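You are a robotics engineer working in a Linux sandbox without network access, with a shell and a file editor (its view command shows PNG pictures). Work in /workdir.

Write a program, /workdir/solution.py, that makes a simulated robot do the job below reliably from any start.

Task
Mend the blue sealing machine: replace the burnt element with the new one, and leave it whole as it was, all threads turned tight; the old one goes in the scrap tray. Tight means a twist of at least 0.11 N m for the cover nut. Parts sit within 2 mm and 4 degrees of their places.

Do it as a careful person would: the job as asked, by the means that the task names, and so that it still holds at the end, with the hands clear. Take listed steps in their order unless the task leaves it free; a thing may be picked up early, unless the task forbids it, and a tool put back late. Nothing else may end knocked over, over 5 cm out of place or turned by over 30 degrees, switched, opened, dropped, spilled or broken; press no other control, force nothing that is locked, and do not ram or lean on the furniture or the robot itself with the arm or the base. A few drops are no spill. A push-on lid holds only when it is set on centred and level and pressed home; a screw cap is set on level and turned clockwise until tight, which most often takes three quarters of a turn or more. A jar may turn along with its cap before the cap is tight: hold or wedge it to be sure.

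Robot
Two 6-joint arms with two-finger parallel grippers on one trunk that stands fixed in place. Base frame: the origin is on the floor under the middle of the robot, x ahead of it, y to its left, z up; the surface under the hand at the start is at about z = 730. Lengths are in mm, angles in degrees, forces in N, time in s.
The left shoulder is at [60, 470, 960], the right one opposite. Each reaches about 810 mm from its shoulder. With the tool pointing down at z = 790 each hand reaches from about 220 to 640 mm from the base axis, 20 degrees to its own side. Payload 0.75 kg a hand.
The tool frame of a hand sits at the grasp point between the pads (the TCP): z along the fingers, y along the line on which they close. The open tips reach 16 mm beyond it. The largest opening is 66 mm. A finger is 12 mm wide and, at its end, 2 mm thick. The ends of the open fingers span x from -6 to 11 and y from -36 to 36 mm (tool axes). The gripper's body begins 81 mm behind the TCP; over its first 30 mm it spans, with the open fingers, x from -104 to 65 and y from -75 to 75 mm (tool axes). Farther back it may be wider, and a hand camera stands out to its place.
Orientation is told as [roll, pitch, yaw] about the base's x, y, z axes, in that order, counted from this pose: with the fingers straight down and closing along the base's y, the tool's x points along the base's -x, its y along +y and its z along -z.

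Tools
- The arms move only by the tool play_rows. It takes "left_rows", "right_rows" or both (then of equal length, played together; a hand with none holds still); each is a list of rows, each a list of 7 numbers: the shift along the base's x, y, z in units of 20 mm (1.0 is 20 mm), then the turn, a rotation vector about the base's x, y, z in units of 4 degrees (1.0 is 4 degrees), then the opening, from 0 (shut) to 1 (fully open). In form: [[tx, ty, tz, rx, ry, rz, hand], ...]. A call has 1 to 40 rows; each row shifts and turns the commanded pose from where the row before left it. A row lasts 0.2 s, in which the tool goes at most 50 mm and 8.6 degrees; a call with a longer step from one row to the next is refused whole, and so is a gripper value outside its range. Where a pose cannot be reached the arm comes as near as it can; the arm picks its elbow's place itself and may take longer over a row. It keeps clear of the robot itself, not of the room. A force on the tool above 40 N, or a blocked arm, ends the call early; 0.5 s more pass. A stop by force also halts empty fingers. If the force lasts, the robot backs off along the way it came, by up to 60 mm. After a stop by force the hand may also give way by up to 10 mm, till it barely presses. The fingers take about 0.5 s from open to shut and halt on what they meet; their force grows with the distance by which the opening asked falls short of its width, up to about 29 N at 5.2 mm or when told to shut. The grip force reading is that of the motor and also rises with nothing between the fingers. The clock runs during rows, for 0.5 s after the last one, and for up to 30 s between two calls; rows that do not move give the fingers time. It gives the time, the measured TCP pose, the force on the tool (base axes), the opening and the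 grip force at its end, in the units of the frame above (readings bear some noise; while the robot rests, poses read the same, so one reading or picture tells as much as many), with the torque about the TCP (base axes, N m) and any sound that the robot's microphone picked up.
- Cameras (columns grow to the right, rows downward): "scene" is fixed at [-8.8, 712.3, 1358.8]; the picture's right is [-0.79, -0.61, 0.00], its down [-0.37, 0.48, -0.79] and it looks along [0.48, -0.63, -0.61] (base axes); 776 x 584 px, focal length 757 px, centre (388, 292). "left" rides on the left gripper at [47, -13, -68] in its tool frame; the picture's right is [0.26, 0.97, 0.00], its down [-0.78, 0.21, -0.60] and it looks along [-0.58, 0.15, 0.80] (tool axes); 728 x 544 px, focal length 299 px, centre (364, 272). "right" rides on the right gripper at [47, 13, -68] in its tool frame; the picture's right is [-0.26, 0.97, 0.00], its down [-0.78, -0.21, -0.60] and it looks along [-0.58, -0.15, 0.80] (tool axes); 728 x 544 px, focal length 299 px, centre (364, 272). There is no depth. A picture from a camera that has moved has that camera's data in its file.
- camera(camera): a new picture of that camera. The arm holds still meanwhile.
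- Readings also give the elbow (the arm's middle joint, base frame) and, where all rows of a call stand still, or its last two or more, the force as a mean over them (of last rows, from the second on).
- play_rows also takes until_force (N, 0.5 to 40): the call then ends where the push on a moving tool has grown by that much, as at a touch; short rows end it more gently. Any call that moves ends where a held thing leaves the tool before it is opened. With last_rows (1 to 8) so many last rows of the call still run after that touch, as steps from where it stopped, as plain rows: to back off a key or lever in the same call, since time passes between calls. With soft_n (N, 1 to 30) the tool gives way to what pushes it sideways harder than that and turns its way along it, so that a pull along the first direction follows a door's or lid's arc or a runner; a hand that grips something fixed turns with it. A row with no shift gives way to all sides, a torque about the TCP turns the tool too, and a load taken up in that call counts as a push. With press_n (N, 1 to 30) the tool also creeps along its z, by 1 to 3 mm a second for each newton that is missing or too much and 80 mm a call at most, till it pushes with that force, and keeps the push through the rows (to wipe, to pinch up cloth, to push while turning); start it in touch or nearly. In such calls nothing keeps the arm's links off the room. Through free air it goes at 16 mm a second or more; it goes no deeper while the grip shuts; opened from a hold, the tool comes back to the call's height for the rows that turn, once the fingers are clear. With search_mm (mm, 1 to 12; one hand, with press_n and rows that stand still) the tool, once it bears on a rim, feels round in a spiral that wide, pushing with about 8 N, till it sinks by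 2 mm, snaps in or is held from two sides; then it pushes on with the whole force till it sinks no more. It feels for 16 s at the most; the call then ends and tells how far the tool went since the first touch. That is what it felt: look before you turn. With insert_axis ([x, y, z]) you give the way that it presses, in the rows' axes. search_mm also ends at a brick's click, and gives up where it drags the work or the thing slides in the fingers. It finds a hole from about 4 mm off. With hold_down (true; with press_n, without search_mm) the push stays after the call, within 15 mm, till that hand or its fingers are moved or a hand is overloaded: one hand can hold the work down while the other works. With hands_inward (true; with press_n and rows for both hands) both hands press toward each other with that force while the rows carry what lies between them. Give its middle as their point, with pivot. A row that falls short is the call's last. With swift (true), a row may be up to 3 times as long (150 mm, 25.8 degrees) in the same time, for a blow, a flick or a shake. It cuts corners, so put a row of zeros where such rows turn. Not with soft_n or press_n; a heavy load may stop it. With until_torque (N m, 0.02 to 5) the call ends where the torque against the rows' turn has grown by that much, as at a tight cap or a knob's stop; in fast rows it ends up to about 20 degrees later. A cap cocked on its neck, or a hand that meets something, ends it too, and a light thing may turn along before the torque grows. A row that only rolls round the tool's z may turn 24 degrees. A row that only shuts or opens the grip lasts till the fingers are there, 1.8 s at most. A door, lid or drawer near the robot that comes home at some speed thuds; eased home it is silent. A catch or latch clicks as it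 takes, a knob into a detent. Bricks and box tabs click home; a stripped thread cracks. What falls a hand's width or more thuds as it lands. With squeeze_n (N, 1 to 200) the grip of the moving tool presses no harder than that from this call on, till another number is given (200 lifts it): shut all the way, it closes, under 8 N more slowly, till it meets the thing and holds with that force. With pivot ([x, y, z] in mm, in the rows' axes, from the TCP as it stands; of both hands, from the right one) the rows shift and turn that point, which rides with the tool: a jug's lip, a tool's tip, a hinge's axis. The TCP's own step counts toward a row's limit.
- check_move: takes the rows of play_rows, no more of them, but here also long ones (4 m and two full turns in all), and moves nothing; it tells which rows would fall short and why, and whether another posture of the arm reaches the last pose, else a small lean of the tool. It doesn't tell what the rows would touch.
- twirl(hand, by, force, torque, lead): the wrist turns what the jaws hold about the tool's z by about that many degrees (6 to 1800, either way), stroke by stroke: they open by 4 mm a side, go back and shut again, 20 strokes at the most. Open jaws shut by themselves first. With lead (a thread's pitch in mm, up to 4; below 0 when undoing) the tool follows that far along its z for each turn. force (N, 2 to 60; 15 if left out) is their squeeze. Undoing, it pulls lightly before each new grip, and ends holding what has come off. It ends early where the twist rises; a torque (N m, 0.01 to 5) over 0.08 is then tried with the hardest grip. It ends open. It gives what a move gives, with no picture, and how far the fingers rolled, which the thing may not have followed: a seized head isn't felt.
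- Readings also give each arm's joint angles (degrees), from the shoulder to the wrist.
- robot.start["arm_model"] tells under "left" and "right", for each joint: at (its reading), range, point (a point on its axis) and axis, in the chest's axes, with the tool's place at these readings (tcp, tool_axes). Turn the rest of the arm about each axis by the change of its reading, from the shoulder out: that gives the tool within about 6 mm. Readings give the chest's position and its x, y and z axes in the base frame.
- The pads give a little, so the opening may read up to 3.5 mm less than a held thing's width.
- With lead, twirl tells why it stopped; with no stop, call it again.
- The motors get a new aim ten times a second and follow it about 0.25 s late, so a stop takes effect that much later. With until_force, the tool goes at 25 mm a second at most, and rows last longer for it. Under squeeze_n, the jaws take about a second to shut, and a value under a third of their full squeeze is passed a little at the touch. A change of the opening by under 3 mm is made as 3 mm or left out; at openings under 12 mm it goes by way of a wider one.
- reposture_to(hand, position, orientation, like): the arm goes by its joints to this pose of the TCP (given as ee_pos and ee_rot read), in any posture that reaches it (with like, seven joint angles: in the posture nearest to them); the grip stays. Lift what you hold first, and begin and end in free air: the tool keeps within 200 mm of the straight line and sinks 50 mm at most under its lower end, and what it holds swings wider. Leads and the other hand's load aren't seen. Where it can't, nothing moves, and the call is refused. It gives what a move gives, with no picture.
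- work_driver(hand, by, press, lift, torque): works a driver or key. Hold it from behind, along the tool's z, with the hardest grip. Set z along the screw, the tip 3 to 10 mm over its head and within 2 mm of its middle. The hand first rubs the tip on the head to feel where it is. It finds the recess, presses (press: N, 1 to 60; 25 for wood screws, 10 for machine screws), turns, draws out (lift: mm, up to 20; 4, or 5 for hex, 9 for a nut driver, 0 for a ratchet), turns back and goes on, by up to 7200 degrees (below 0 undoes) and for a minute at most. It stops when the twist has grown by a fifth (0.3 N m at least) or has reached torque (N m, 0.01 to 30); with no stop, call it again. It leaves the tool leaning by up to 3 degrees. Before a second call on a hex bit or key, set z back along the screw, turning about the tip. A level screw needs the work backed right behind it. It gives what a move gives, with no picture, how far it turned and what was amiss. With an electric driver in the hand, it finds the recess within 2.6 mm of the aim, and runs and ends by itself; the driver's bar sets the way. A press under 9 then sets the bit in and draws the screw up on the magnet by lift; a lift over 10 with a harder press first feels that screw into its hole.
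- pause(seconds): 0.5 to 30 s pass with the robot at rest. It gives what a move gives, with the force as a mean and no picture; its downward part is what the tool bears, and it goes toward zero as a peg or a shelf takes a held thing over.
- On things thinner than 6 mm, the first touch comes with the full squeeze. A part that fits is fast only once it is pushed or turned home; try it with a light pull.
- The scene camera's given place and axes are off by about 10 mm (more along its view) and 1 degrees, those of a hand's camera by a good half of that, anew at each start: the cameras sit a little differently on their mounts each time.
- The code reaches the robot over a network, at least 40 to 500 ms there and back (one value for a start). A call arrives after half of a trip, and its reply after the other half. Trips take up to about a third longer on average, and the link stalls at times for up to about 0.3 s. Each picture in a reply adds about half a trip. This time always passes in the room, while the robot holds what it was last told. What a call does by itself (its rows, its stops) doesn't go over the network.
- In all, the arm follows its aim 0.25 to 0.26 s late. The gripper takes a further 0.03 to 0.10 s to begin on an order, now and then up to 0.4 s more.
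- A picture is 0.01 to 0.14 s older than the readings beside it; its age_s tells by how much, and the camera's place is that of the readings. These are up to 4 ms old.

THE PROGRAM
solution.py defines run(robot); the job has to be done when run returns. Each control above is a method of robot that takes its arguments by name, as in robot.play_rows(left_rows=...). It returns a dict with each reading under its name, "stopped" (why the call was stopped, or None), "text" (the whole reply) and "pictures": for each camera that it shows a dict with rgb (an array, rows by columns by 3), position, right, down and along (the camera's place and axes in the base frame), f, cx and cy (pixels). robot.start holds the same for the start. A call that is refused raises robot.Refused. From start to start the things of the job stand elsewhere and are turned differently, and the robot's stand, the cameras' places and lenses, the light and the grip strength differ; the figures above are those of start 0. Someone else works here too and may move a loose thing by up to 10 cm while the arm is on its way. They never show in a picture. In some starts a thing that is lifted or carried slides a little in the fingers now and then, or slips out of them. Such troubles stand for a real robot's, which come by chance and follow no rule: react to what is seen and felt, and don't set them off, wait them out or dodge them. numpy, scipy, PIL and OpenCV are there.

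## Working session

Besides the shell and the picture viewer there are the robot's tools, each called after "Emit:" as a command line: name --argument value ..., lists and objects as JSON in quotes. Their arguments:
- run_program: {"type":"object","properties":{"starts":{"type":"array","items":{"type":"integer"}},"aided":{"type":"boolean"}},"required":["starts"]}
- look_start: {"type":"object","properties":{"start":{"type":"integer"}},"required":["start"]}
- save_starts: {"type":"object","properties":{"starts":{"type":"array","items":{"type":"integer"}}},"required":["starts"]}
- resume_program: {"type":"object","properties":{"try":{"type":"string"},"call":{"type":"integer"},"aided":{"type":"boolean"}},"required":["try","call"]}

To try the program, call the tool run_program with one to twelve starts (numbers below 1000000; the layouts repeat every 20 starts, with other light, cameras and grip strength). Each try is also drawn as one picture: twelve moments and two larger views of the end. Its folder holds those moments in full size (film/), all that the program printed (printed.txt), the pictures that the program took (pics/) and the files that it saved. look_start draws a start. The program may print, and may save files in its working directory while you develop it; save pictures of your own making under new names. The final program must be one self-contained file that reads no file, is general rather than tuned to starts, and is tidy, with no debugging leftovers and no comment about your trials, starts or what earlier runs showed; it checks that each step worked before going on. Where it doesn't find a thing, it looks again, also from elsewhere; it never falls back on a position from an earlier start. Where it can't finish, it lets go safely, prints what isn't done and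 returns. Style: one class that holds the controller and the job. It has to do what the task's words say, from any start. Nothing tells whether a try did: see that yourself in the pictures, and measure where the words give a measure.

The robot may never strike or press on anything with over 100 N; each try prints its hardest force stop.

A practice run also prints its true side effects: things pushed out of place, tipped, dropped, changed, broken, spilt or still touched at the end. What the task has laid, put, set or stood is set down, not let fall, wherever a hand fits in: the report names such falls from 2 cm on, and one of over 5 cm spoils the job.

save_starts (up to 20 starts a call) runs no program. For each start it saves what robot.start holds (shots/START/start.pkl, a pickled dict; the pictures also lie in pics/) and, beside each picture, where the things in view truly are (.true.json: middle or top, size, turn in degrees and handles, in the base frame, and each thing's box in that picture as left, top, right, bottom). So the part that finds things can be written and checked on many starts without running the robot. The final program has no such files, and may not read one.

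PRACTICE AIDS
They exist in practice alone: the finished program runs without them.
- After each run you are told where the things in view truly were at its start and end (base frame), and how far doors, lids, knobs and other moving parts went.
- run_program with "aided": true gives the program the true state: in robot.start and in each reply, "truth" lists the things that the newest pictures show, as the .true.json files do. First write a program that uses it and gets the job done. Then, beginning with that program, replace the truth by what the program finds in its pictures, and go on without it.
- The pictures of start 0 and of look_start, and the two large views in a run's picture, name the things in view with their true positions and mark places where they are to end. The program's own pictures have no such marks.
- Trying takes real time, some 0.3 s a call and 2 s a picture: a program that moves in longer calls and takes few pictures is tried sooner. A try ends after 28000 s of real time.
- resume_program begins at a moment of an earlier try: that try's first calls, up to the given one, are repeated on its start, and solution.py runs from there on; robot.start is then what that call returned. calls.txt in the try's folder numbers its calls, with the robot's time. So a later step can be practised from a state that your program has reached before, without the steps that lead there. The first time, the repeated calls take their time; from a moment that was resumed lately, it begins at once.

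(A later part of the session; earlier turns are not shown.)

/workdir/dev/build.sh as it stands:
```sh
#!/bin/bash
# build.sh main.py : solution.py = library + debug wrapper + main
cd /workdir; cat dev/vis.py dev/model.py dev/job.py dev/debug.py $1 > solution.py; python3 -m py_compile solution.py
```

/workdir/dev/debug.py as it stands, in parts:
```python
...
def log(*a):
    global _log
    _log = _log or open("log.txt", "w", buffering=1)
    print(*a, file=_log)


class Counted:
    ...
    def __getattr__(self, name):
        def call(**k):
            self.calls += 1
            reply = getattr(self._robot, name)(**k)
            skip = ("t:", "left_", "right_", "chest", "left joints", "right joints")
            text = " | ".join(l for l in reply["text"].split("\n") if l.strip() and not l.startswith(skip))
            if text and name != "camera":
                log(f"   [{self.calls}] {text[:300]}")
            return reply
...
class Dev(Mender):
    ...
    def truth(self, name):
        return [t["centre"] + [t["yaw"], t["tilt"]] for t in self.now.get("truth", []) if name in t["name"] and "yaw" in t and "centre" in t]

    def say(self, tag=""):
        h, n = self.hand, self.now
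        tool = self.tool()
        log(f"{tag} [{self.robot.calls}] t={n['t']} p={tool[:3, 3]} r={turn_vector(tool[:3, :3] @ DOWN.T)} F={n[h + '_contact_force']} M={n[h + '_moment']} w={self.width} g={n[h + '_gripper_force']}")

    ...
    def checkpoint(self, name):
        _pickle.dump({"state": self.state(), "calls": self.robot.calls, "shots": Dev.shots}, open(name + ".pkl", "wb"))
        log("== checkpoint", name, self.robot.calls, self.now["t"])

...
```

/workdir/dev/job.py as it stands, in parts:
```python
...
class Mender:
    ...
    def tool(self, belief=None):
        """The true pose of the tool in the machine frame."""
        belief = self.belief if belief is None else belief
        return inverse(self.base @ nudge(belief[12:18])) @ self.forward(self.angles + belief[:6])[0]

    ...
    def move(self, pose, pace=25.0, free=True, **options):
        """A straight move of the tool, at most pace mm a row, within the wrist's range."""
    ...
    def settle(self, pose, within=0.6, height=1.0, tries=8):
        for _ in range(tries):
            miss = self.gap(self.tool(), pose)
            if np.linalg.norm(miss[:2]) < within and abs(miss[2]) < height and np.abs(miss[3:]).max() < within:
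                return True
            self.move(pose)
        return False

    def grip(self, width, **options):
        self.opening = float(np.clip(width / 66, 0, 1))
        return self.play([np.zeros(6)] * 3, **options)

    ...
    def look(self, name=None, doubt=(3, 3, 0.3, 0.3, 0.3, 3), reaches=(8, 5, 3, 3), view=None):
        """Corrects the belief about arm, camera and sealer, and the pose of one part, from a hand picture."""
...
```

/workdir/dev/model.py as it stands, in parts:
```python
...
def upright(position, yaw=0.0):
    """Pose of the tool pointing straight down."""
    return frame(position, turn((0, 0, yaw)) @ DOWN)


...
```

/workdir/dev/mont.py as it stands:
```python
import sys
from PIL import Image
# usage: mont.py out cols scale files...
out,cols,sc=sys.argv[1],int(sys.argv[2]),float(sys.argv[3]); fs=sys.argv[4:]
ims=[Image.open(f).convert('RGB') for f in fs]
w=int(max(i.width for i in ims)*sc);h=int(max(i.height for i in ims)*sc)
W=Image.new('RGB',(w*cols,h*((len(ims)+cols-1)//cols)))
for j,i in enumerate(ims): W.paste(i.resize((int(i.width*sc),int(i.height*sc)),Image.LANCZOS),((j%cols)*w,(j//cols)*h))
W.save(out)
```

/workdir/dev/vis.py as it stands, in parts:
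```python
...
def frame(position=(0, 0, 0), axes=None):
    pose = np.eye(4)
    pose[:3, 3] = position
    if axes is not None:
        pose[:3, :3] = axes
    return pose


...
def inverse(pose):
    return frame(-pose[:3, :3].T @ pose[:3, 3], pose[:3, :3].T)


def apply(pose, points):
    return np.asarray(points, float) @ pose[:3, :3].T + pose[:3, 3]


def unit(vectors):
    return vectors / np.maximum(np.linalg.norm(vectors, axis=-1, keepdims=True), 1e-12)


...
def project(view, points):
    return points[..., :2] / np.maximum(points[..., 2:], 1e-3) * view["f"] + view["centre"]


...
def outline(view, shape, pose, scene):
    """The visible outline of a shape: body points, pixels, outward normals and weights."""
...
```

```bash
cd /workdir; cut -c1-210 runs/011_start0/log.txt | sed 's/part=.*//' | head -60; ls runs/011_start0/look*.jpg | head -1
```

```text
   [333] heard: pop
lift [333] t=506.2 p=[ 0.03 88.17 89.7 ] r=[-0.16  0.18 90.15] F=[0.5, -0.5, -4.3] M=[-0.1, -0.07, 0.02] w=15.1 g=29.3
lift [334] t=507.4 p=[-0.33 88.5  92.74] r=[-0.01  0.13 90.28] F=[-0.9, 0.4, -5.5] M=[-0.1, -0.12, -0.04] w=15.1 g=28.9
lift [335] t=508.7 p=[-0.46 87.66 96.63] r=[ 0.08  0.31 90.33] F=[0.3, 0.2, -5.6] M=[0.01, -0.11, 0.03] w=15.1 g=28.8
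lift [336] t=509.9 p=[ -0.33  88.27 106.99] r=[ 0.15  0.23 89.86] F=[0.3, -0.4, -4.2] M=[-0.11, -0.06, 0.14] w=15.1 g=29.5
look 9 [337] None found=122:0.94 31:0.61 36:0.86 0:0.00 0:0.00 0:0.00 0:0.00 0:0.00 0:0.00 dtool=[-0.13  0.15 -0.22  0.04  0.03 -0.  ] 
[[376.0, 190.0, 794.0, -90.0, 0]] [[380.0, 278.0, 835.0, -90.0, 0]]
look 10 [339] None found=116:0.89 31:0.54 36:0.77 0:0.00 0:0.00 0:0.00 0:0.00 0:0.00 0:0.00 dtool=[-0.76  0.84 -0.52  0.13  0.15  0.04] 
set [343] t=522.1 p=[-75.3   69.98  18.49] r=[ 0.01  0.25 -0.14] F=[-3.5, 3.6, 3.5] M=[0.07, 0.09, 0.02] w=15.1 g=28.9
look 11 [346] cap 0 found=38:0.98 38:0.56 47:0.70 0:0.00 0:0.00 26:0.81 0:0.00 0:0.00 0:0.00 dtool=[-0.55  0.17 -0.15  0.05  0.11  0.01] 
look 12 [348] None found=108:1.00 38:0.79 47:0.83 0:0.00 0:0.00 0:0.00 42:1.00 0:0.00 0:0.00 dtool=[ 3.24  2.13  1.17 -0.5  -0.41  0.02] 
look 13 [355] None found=100:1.00 38:0.70 47:0.73 0:0.00 0:0.00 0:0.00 43:1.00 0:0.00 0:0.00 dtool=[-0.22  0.04  0.09 -0.1  -0.04 -0.02] 
down [362] t=547.5 p=[ -0.13 -88.04  85.61] r=[  0.03  -0.09 -90.09] F=[4.2, -6.1, -1.8] M=[-0.04, -0.11, 0.1] w=30.1 g=0.1
grip [363] t=549.0 p=[ -0.41 -87.81  85.62] r=[  0.04   0.07 -90.08] F=[0.4, -1.3, 0.1] M=[-0.13, -0.23, 0.07] w=15.0 g=28.7
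   [364] heard: pop
lift [364] t=550.2 p=[ -0.61 -87.24  87.64] r=[  0.06   0.38 -90.04] F=[-1.5, 0.5, -3.8] M=[-0.05, -0.13, 0.05] w=15.0 g=29.2
lift [365] t=551.5 p=[ -0.64 -87.4   89.25] r=[  0.08   0.53 -90.02] F=[0.9, -1.6, -5.8] M=[-0.1, -0.15, -0.02] w=15.0 g=28.5
lift [366] t=552.8 p=[ -0.98 -87.05  96.92] r=[  0.03   0.32 -90.25] F=[3.6, -4.3, -4.4] M=[0.0, -0.15, 0.05] w=15.0 g=29.1
lift [367] t=554.0 p=[ -0.88 -87.47 106.67] r=[ -0.06   0.14 -90.05] F=[1.2, -1.0, -5.3] M=[-0.06, -0.12, -0.11] w=15.0 g=29.0
look 14 [368] None found=109:1.00 31:0.52 34:0.58 0:0.00 0:0.00 0:0.00 0:0.00 0:0.00 0:0.00 dtool=[ 0.13  0.16 -0.13 -0.11 -0.    0.  ] 
[[376.0, 190.0, 794.0, -90.0, 0]] [[306.0, 261.0, 748.0, -180.0, 0], [380.0, 102.0, 836.0, -90.0, 0]]
look 15 [370] None found=91:0.94 31:0.13 34:0.43 0:0.00 0:0.00 0:0.00 0:0.00 0:0.00 0:0.00 dtool=[-1.7  -1.26  0.23  0.23  0.13 -0.16] 
set [374] t=567.8 p=[-74.84 114.45  18.25] r=[ 0.   -0.05  0.1 ] F=[-4.8, 0.9, 3.7] M=[0.12, 0.11, -0.05] w=15.0 g=28.8
look 16 [377] cap 1 found=51:0.99 38:0.57 47:0.89 0:0.00 0:0.00 0:0.00 26:0.90 0:0.00 0:0.00 dtool=[-3.09 -1.14  0.26  0.13  0.33 -0.19] 
look 17 [379] None found=150:0.93 48:0.96 48:0.76 0:0.00 0:0.00 0:0.00 0:0.00 0:0.00 0:0.00 dtool=[ 3.22 -0.74 -1.08  0.46 -0.15  0.38] 
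look 18 [381] None found=110:0.92 48:0.86 48:0.78 0:0.00 0:0.00 0:0.00 0:0.00 0:0.00 0:0.00 dtool=[-1.09  0.04  0.33 -0.08  0.05  0.19] 
look 19 [383] None found=170:0.90 48:1.00 48:0.70 0:0.00 0:0.00 0:0.00 0:0.00 0:0.00 0:0.00 dtool=[ 0.85 -0.13 -0.02 -0.25 -0.35 -0.18] 
look 20 [385] None found=142:1.00 48:0.89 48:0.78 0:0.00 0:0.00 0:0.00 0:0.00 0:0.00 0:0.00 dtool=[ 2.54  3.04  0.86 -0.15 -0.01 -0.15] 
look 21 [387] None found=85:0.04 29:0.09 48:0.46 0:0.00 0:0.00 0:0.00 0:0.00 0:0.00 0:0.00 dtool=[-0.12 -0.05 -0.1   0.16  0.    0.02] 
look 22 [396] None found=146:0.07 35:0.92 47:0.98 0:0.00 0:0.00 0:0.00 0:0.00 0:0.00 0:0.00 dtool=[-1.34  0.08 -1.18  0.14  0.31 -0.11] 
   [401] stops so far: 1, the hardest at 40 N | stopped in row 3 (left hand): the force on the tool passed its limit at 40 N (the readings are from after the stop); the commanded pose is now the measured one
   [402] stops so far: 1, the hardest at 40 N
   [403] stops so far: 1, the hardest at 40 N
   [404] stops so far: 1, the hardest at 40 N
down [404] t=620.3 p=[ 1.27 -0.19 81.53] r=[-0.33  0.02 89.94] F=[-7.2, 8.9, 22.3] M=[0.19, 0.68, -0.27] w=29.3 g=3.9
look 23 [405] None found=139:0.09 37:0.85 47:0.90 0:0.00 0:0.00 0:0.00 0:0.00 0:0.00 0:0.00 dtool=[-0.25 -0.1   0.59 -0.01  0.07 -0.08] 
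   [406] stops so far: 1, the hardest at 40 N
grip [406] t=622.0 p=[-5.33 -2.38 82.06] r=[ 0.49  0.07 89.25] F=[-13.0, 9.8, 25.9] M=[0.19, 0.5, -0.21] w=0.0 g=21.4
   [407] stops so far: 1, the hardest at 40 N
lift [407] t=623.2 p=[ 2.7  -5.13 84.  ] r=[-1.62 -0.33 89.58] F=[-5.2, 3.2, 1.8] M=[0.04, 0.14, -0.04] w=0.0 g=20.5
   [408] stops so far: 1, the hardest at 40 N
lift [408] t=624.5 p=[-3.99  0.14 83.95] r=[ 1.06 -0.03 89.39] F=[0.3, -0.7, -1.1] M=[-0.07, -0.08, 0.04] w=0.0 g=20.5
   [409] stops so far: 1, the hardest at 40 N
lift [409] t=625.7 p=[-4.93 -0.88 86.86] r=[ 1.03  0.41 89.8 ] F=[1.6, 0.7, -5.3] M=[0.0, -0.14, -0.12] w=0.0 g=21.0
   [410] stops so far: 1, the hardest at 40 N
lift [410] t=627.0 p=[ -3.84  -3.55 104.63] r=[ 0.12 -0.06 89.21] F=[1.6, -1.5, -4.9] M=[-0.14, -0.02, 0.04] w=0.0 g=20.8
   [411] stops so far: 1, the hardest at 40 N
lift [411] t=628.2 p=[ -4.65  -3.84 123.42] r=[ 0.46  0.25 89.13] F=[0.5, -0.8, -4.8] M=[-0.02, -0.11, 0.11] w=0.0 g=20.8
look 24 [412] None found=118:0.00 29:0.02 21:0.03 0:0.00 0:0.00 0:0.00 0:0.00 0:0.00 0:0.00 dtool=[ 0.   -0.    0.01  0.   -0.    0.  ] 
[[365.0, 185.0, 794.0, -84.0, 0]] [[371.0, 185.0, 805.0, -84.0, 0]]
   [413] stops so far: 1, the hardest at 40 N
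look 25 [414] None found=11:0.00 29:0.01 21:0.05 0:0.00 0:0.00 0:0.00 0:0.00 0:0.00 0:0.00 dtool=[ 0.   -0.    0.01  0.   -0.    0.  ] 
   [415] stops so far: 1, the hardest at 40 N
   [416] stops so far: 1, the hardest at 40 N
set [416] t=635.5 p=[-118.99 -178.53   20.77] r=[-0.27 -0.38 90.09] F=[-1.7, 4.3, 1.7] M=[0.06, 0.11, -0.07] w=0.0 g=20.8
   [417] stops so far: 1, the hardest at 40 N
   [418] stops so far: 1, the hardest at 40 N
look 26 [419] None found=7:0.00 32:0.87 46:0.73 0:0.00 0:0.00 0:0.00 0:0.00 0:0.00 0:0.00 dtool=[-0.    0.   -0.01  0.    0.   -0.  ] 
[[371.0, 185.0, 805.0, -84.0, 0]]
   [420] stops so far: 1, the hardest at 40 N
runs/011_start0/look009.jpg
```

```bash
cd /workdir; sed -i 's/skip = ("t:", /skip = ("stops so far", "t:", /' dev/debug.py; cat > dev/m1.py <<'E'
def run(robot):
    m=Dev(robot,'011_start0/look020.pkl'); m.verbose=True; m.look()
    m.opening=28/66
    m.move(upright((0,0,110),-90));m.look()
    m.settle(upright((0,0,100),-90)); m.look(); m.settle(upright((0,0,77),-90),tries=3); m.say('down'); m.look()
    m.grip(0,squeeze_n=200); m.say('grip')
    name='old'; m.held=name; m.parts[name]=inverse(m.tool())@m.parts[name]
    t=m.tool()
    for z in (3,6,10,20,40): m.move(frame((0,0,z))@t); m.say('lift')
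    m.look(); log(m.truth('blue seal'),m.truth('burnt'))
    m.move(upright((-120,0,117),-90)); m.move(upright((-120,-179,117),-90)); m.look(); m.move(upright((-120,-179,30),-90)); m.move(upright((-120,-179,21),-90)); m.say('set')
    m.parts[name]=m.tool()@m.parts[name]; m.held=None
    m.grip(24); m.move(upright((-120,-179,130),-90)); m.look(); log(m.truth('burnt'))
    m.move(upright((-100,0,140),0))
    m.opening=1
    for p,yaw in (((0,0,140),0),((0,88,100),0),((0,88,100),90),((0,88,100),-90),((0,88,100),-170),((0,0,100),-90),((0,-80,110),-90),((0,-50,110),0),((0,0,100),90),((-115,110,110),90),((-115,110,70),90),((-115,110,80),0),((-115,60,70),-90)):
        m.move(upright(p,yaw)); m.look()
    m.move(upright((-115,110,120),0)); m.checkpoint('bare')
E
dev/build.sh dev/m1.py
```

```text
(no output)
```

Emit:
resume_program --try "011_start0" --call 385 --aided true

```text
start 0: the program ran to its end; ended at 685 s after 52 calls; force stops 0; side effects: none; picture: runs/012_start0/film.png
truly, at the start (base frame, mm): new element middle [265.0, 300.0, 756.0], turned -90.0 degrees; non-stick cover middle [380.0, 190.0, 803.0], turned -90.0 degrees; terminal cap middle [380.0, 278.0, 815.0], turned -90.0 degrees; terminal cap middle [380.0, 102.0, 815.0], turned -90.0 degrees; cover nut middle [352.0, 232.0, 807.0], turned -90.0 degrees; cover nut middle [408.0, 148.0, 807.0], turned -90.0 degrees; burnt element middle [380.0, 190.0, 805.0], turned -90.0 degrees; scrap tray top [260.0, 20.0, 744.0], turned -90.0 degrees; blue sealing machine middle [376.0, 190.0, 794.0], turned -90.0 degrees; sealer repair work board middle [305.0, 170.0, 742.0], turned -90.0 degrees; sealing machine arm middle [380.0, -62.0, 843.0], turned to 178.0 degrees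 (shut 0.0, open 178.0)
truly, at the end (base frame, mm): new element middle [265.0, 300.0, 756.0], turned -90.0 degrees; non-stick cover middle [377.0, 428.0, 746.0], turned -90.0 degrees; terminal cap middle [306.0, 261.0, 748.0], turned -180.0 degrees; terminal cap middle [305.0, 304.0, 748.0], turned 1.0 degrees; cover nut middle [291.0, 212.0, 748.0], turned -52.0 degrees; cover nut middle [292.0, 165.0, 748.0], turned -53.0 degrees; burnt element middle [261.0, 12.0, 746.0], turned -91.0 degrees; scrap tray top [259.0, 11.0, 744.0], turned -90.0 degrees; blue sealing machine middle [376.0, 190.0, 794.0], turned -90.0 degrees; sealer repair work board middle [305.0, 170.0, 742.0], turned -90.0 degrees; scrap tray middle [259.0, 11.0, 751.0], turned -90.0 degrees; sealing machine arm middle [380.0, -62.0, 843.0], turned to 178.0 degrees (shut 0.0, open 178.0); sealer repair leaflet middle [647.0, 193.0, 863.0], turned -79.0 degrees
truly, parts that move: sealing machine arm turns from 0 (shut) to 178 (open) degrees: 178 at the start, 178 to 178 on the way, 178 at the end
```

```bash
cd /workdir; cut -c1-210 runs/012_start0/log.txt | sed 's/part=.*//; s/ 0:0.00//g' | head -60; cd runs/012_start0/pics; ls *.png | tr '\n' ' '
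```

```text
look 21 [386] None found=139:0.90 48:0.89 48:0.78 dtool=[ 2.46  0.5   0.86 -0.14 -0.12 -0.05] 
look 22 [388] None found=128:1.00 35:0.92 47:0.94 dtool=[-0.    1.48 -0.14  0.03  0.13  0.11] 
look 23 [390] None found=127:1.00 35:0.92 47:0.91 dtool=[ 0.42  0.53  0.13 -0.06 -0.   -0.02] 
down [393] t=598.8 p=[-0.67 -0.42 75.9 ] r=[ -0.32   0.03 -89.75] F=[2.6, -1.3, -4.2] M=[0.03, 0.1, 0.08] w=28.0 g=0.0
look 24 [394] None found=113:1.00 35:0.45 47:0.66 dtool=[-0.07  0.08 -0.5  -0.07  0.07 -0.01] 
grip [395] t=600.5 p=[-0.45 -0.66 75.88] r=[ -0.43  -0.11 -89.86] F=[1.5, -0.2, 0.6] M=[0.07, 0.02, 0.07] w=12.9 g=29.2
lift [396] t=601.7 p=[-0.42 -0.72 78.25] r=[ -0.49  -0.19 -89.84] F=[1.4, -1.2, -5.4] M=[-0.03, -0.09, 0.04] w=12.9 g=28.9
lift [397] t=602.9 p=[-0.64 -0.59 81.22] r=[ -0.37   0.2  -89.79] F=[1.5, -0.4, -5.5] M=[-0.05, -0.03, -0.12] w=12.9 g=28.9
lift [398] t=604.2 p=[-0.65 -1.93 87.46] r=[ -0.71  -0.36 -89.55] F=[4.2, -4.7, -4.3] M=[-0.01, -0.16, 0.08] w=12.9 g=28.9
lift [399] t=605.4 p=[-0.29 -0.3  96.27] r=[ -0.32   0.   -90.03] F=[0.5, -0.5, -4.9] M=[-0.07, -0.04, 0.06] w=12.9 g=29.2
lift [400] t=606.8 p=[ -0.86  -0.77 116.36] r=[ -0.61  -0.01 -89.71] F=[0.4, -0.4, -5.7] M=[-0.03, -0.14, -0.11] w=12.9 g=29.1
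look 25 [401] None found=122:1.00 29:0.62 33:0.71 dtool=[-0.22  0.35  0.32 -0.06  0.08  0.01] 
[[376.0, 190.0, 794.0, -90.0, 0]] [[379.0, 189.0, 846.0, -90.0, 0]]
look 26 [404] None found=25:0.79 29:0.58 33:0.58 dtool=[-2.29  0.9  -2.88  0.25  0.45  0.2 ] 
set [406] t=616.2 p=[-120.56 -178.73   20.18] r=[ -0.01   0.2  -90.16] F=[-0.6, -0.1, 2.8] M=[0.12, 0.01, 0.05] w=12.9 g=29.7
look 27 [409] None found=22:0.76 32:0.94 46:0.78 dtool=[-0.01 -0.23  0.16 -0.13  0.07  0.15] 
[[261.0, 12.0, 746.0, -91.0, 0]]
look 28 [412] None found=153:0.90 48:0.98 48:0.76 dtool=[ 0.72 -1.1   2.11  0.35 -0.47 -0.62] 
look 29 [414] None found=104:0.93 48:0.96 48:0.76 dtool=[ 0.24 -0.39  0.78 -0.03 -0.11  0.08] 
look 30 [416] None found=170:0.90 48:1.00 48:0.71 dtool=[ 1.34 -0.39 -0.05  0.07 -0.02  0.15] 
look 31 [418] None found=229:0.89 48:0.94 48:0.78 dtool=[ 0.15  0.13  0.08 -0.19 -0.1  -0.1 ] 
look 32 [420] None found=110:0.88 48:0.96 48:0.76 dtool=[ 0.85  0.79  0.07 -0.1  -0.26  0.05] 
look 33 [422] None found=200:0.99 48:0.97 48:0.78 dtool=[-1.29  1.2  -0.7   0.09  0.21 -0.02] 
look 34 [424] None found=149:1.00 48:0.89 48:0.78 dtool=[-0.36  0.86 -0.29  0.01  0.14 -0.08] 
look 35 [426] None found=126:0.78 48:0.46 48:0.68 dtool=[-0.97 -0.93  0.04  0.06  0.06 -0.13] 
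look 36 [428] None found=217:1.00 48:0.99 48:0.70 dtool=[ 1.44 -1.57 -0.09 -0.04 -0.08  0.17] 
look 37 [430] None found=61:0.90 48:0.96 48:0.26 dtool=[-0.82  0.24 -0.64  0.23  0.19 -0.35] 
look 38 [432] None found=2:0.41 48:0.92 48:0.50 dtool=[-0.13  0.13 -0.11  0.02  0.03  0.  ] 
look 39 [434] None found=83:0.86 48:0.98 48:0.78 dtool=[ 1.01  2.25 -0.34  0.11 -0.23  0.12] 
look 40 [436] None found=47:0.53 48:0.86 48:0.67 dtool=[-0.8   0.44  1.22 -0.24  0.14  0.36] 
== checkpoint bare 437 685.2
436_left.png 437_left.png 439_left.png 441_left.png 445_left.png 452_left.png 455_left.png 460_left.png 464_left.png 466_left.png 468_left.png 470_left.png 472_left.png 474_left.png 476_left.png 479_left.png 481_left.png 483_left.png 485_left.png 487_left.png 489_left.png 
```

```bash
cd /workdir/runs/012_start0/pics; python3 /workdir/dev/mont.py /tmp/a.png 2 1.1 445_left.png 452_left.png 464_left.png 470_left.png 476_left.png 487_left.png
```

```text
(no output)
```

View /tmp/a.png

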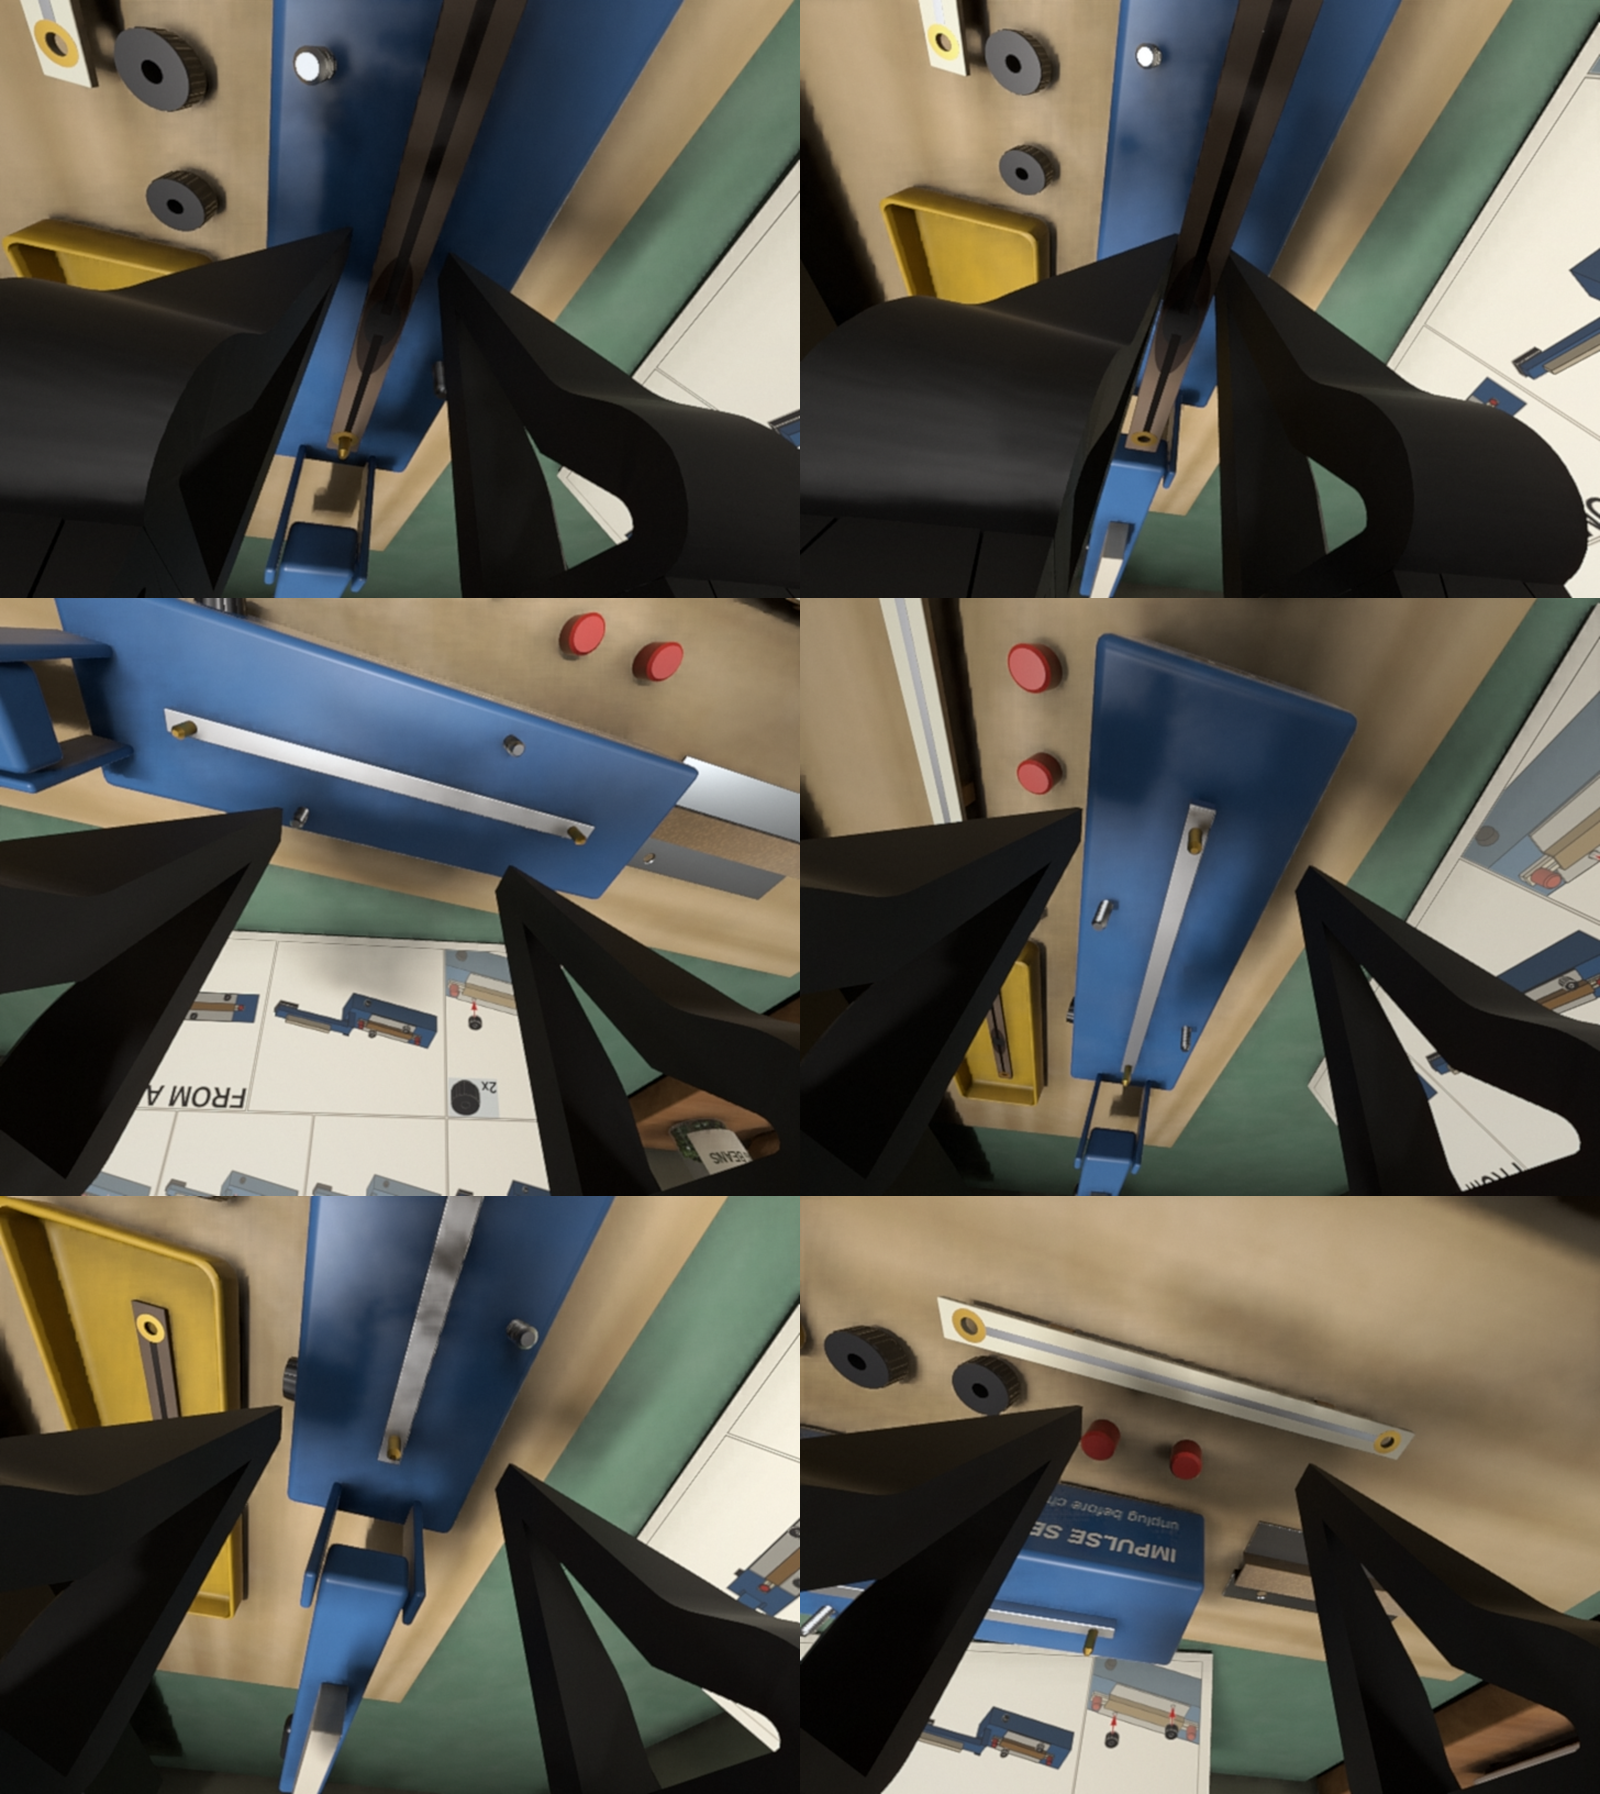

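```bash
cd /workdir; cat > dev/zoom.py <<'E'
import sys,pickle
sys.path.insert(0,'/workdir/dev')
import numpy as np, cv2
from vis import *
from PIL import Image
def load(p): 
    d=pickle.load(open('/workdir/runs/'+p+'.pkl','rb')); d['view']['rgb']=d['view']['rgb'].astype(np.float32); return d
def ortho(d,point,half=12,sc=16,pose=None):
    """virtual pinhole view centred on the point, z up; 1 mm = sc px at the point"""
    T=d['placed'][0] if pose is None else pose
    eye=inverse(T)[:3,3]; s=unit(np.array(point)-eye); r=unit(np.cross(s,[0,0,1])); dn=np.cross(s,r)
    g=(np.arange(2*half*sc)+.5)/sc-half
    P=np.array(point)+g[None,:,None]*r+g[:,None,None]*dn
    px=project(d['view'],apply(T,P)).astype(np.float32)
    im=cv2.remap(d['view']['rgb'],px,None,cv2.INTER_CUBIC).clip(0,255)
    im=(255*(im/255)**.7).astype(np.uint8)
    for k in range(-half,half+1):
        c=int((k+half)*sc); L=12 if k%5==0 else 5
        cv2.line(im,(c,0),(c,L),(0,255,0)); cv2.line(im,(0,c),(L,c),(0,255,0))
    cv2.drawMarker(im,(half*sc,half*sc),(0,255,0),cv2.MARKER_CROSS,8)
    cv2.putText(im,'el %.0f d %.0f'%(np.degrees(np.arcsin(-s[2])),np.linalg.norm(point-eye)),(20,2*half*sc-8),0,.5,(0,255,0))
    return im
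def save(ims,cols,f='/tmp/a.png'):
    h=max(i.shape[0] for i in ims);w=max(i.shape[1] for i in ims)
    W=np.zeros((h*((len(ims)+cols-1)//cols),w*cols,3),np.uint8)
    for j,i in enumerate(ims): W[j//cols*h:j//cols*h+i.shape[0],j%cols*w:j%cols*w+i.shape[1]]=i
    Image.fromarray(W).save(f)
E
python3 - <<'E'
import sys; sys.path.insert(0,'/workdir/dev')
from zoom import *
L=lambda k,r='012_start0':load(f'{r}/look{k:03d}')
ims=[ortho(L(29),(0,88,70)),ortho(L(31),(0,88,70)),ortho(L(39),(0,88,70)),ortho(L(24),(0,-88,70)),
 ortho(L(31),(-28,42,65)),ortho(L(31),(28,-42,65)),ortho(L(24),(-28,42,65)),ortho(L(2,'010_start0'),(28,-42,65)),
 ortho(L(39),(-115,22,18)),ortho(L(40),(-115,22,18)),ortho(L(5,'010_start0'),(-30,280,2)),ortho(L(24),(-88,22,16),half=12)]
save(ims,4)
E
```

```text
(no output)
```

View /tmp/a.png

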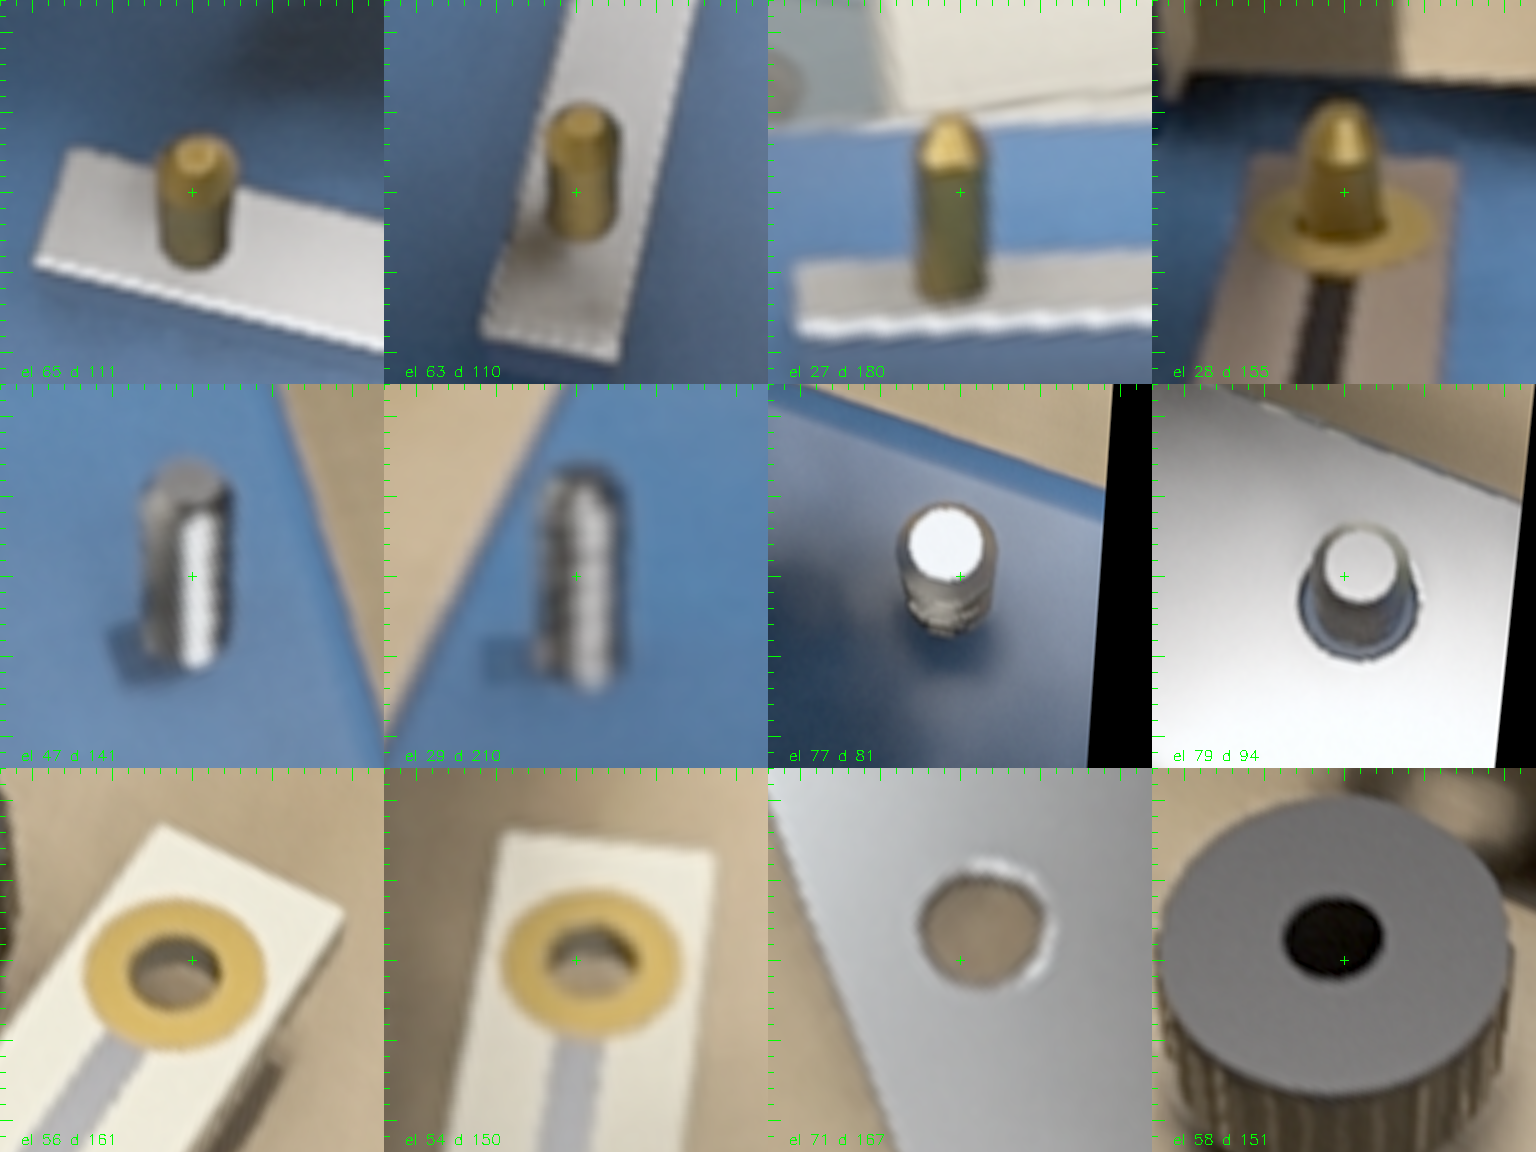

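```bash
cd /workdir
cat > dev/ba.py <<'E'
import sys,glob,pickle
sys.path.insert(0,'/workdir/dev')
from zoom import *
exec(open('/workdir/dev/model.py').read()); exec(open('/workdir/dev/job.py').read())
np.set_printoptions(precision=2,suppress=True,linewidth=200)
def mender(d):
    m=Mender.__new__(Mender); m.__dict__.update(d['state']); return m
def overlay(view,bodies,placed,sc=2,crop=None):
    im=cv2.resize(view['rgb'],None,fx=sc,fy=sc,interpolation=cv2.INTER_CUBIC).clip(0,255).astype(np.uint8)
    scene=[(s,p) for b,p in zip(bodies,placed) for s in b]
    for s,p in scene:
        if s['colour']:
            for q in outline(view,s,p,scene)[1]: cv2.circle(im,tuple(np.rint(((q+.5)*sc-.5)*16).astype(int)),11,(0,255,0),-1,cv2.LINE_AA,4)
    if crop: im=im[int(crop[1]*sc):int(crop[3]*sc),int(crop[0]*sc):int(crop[2]*sc)]
    return im
E
python3 - <<'E'
import sys; sys.path.insert(0,'/workdir/dev')
from ba import *
# orthophotos on given planes
def plan(d,z,x0,x1,y0,y1,sc=5):
    T=d['placed'][0]
    X,Y=np.meshgrid(np.arange(x0,x1,1/sc)+.5/sc,np.arange(y0,y1,1/sc)+.5/sc,indexing='ij')
    px=project(d['view'],apply(T,np.dstack([X,Y,X*0+z]))).astype(np.float32)
    im=cv2.remap(d['view']['rgb'],px,None,cv2.INTER_CUBIC).clip(0,255).astype(np.uint8)
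    for y in range(-130,131,10): 
        for x in range(-50,51,10): cv2.circle(im,(int((y-y0)*sc),int((x-x0)*sc)),1,(0,255,0),-1)
    return im
L=lambda k,r='012_start0':load(f'{r}/look{k:03d}')
save([plan(L(27,'009_start0'),70,-45,45,-140,140),plan(L(28),63,-45,45,-140,140),plan(L(2,'010_start0'),70,-45,45,-140,140)],1)
E
```

```text
(no output)
```

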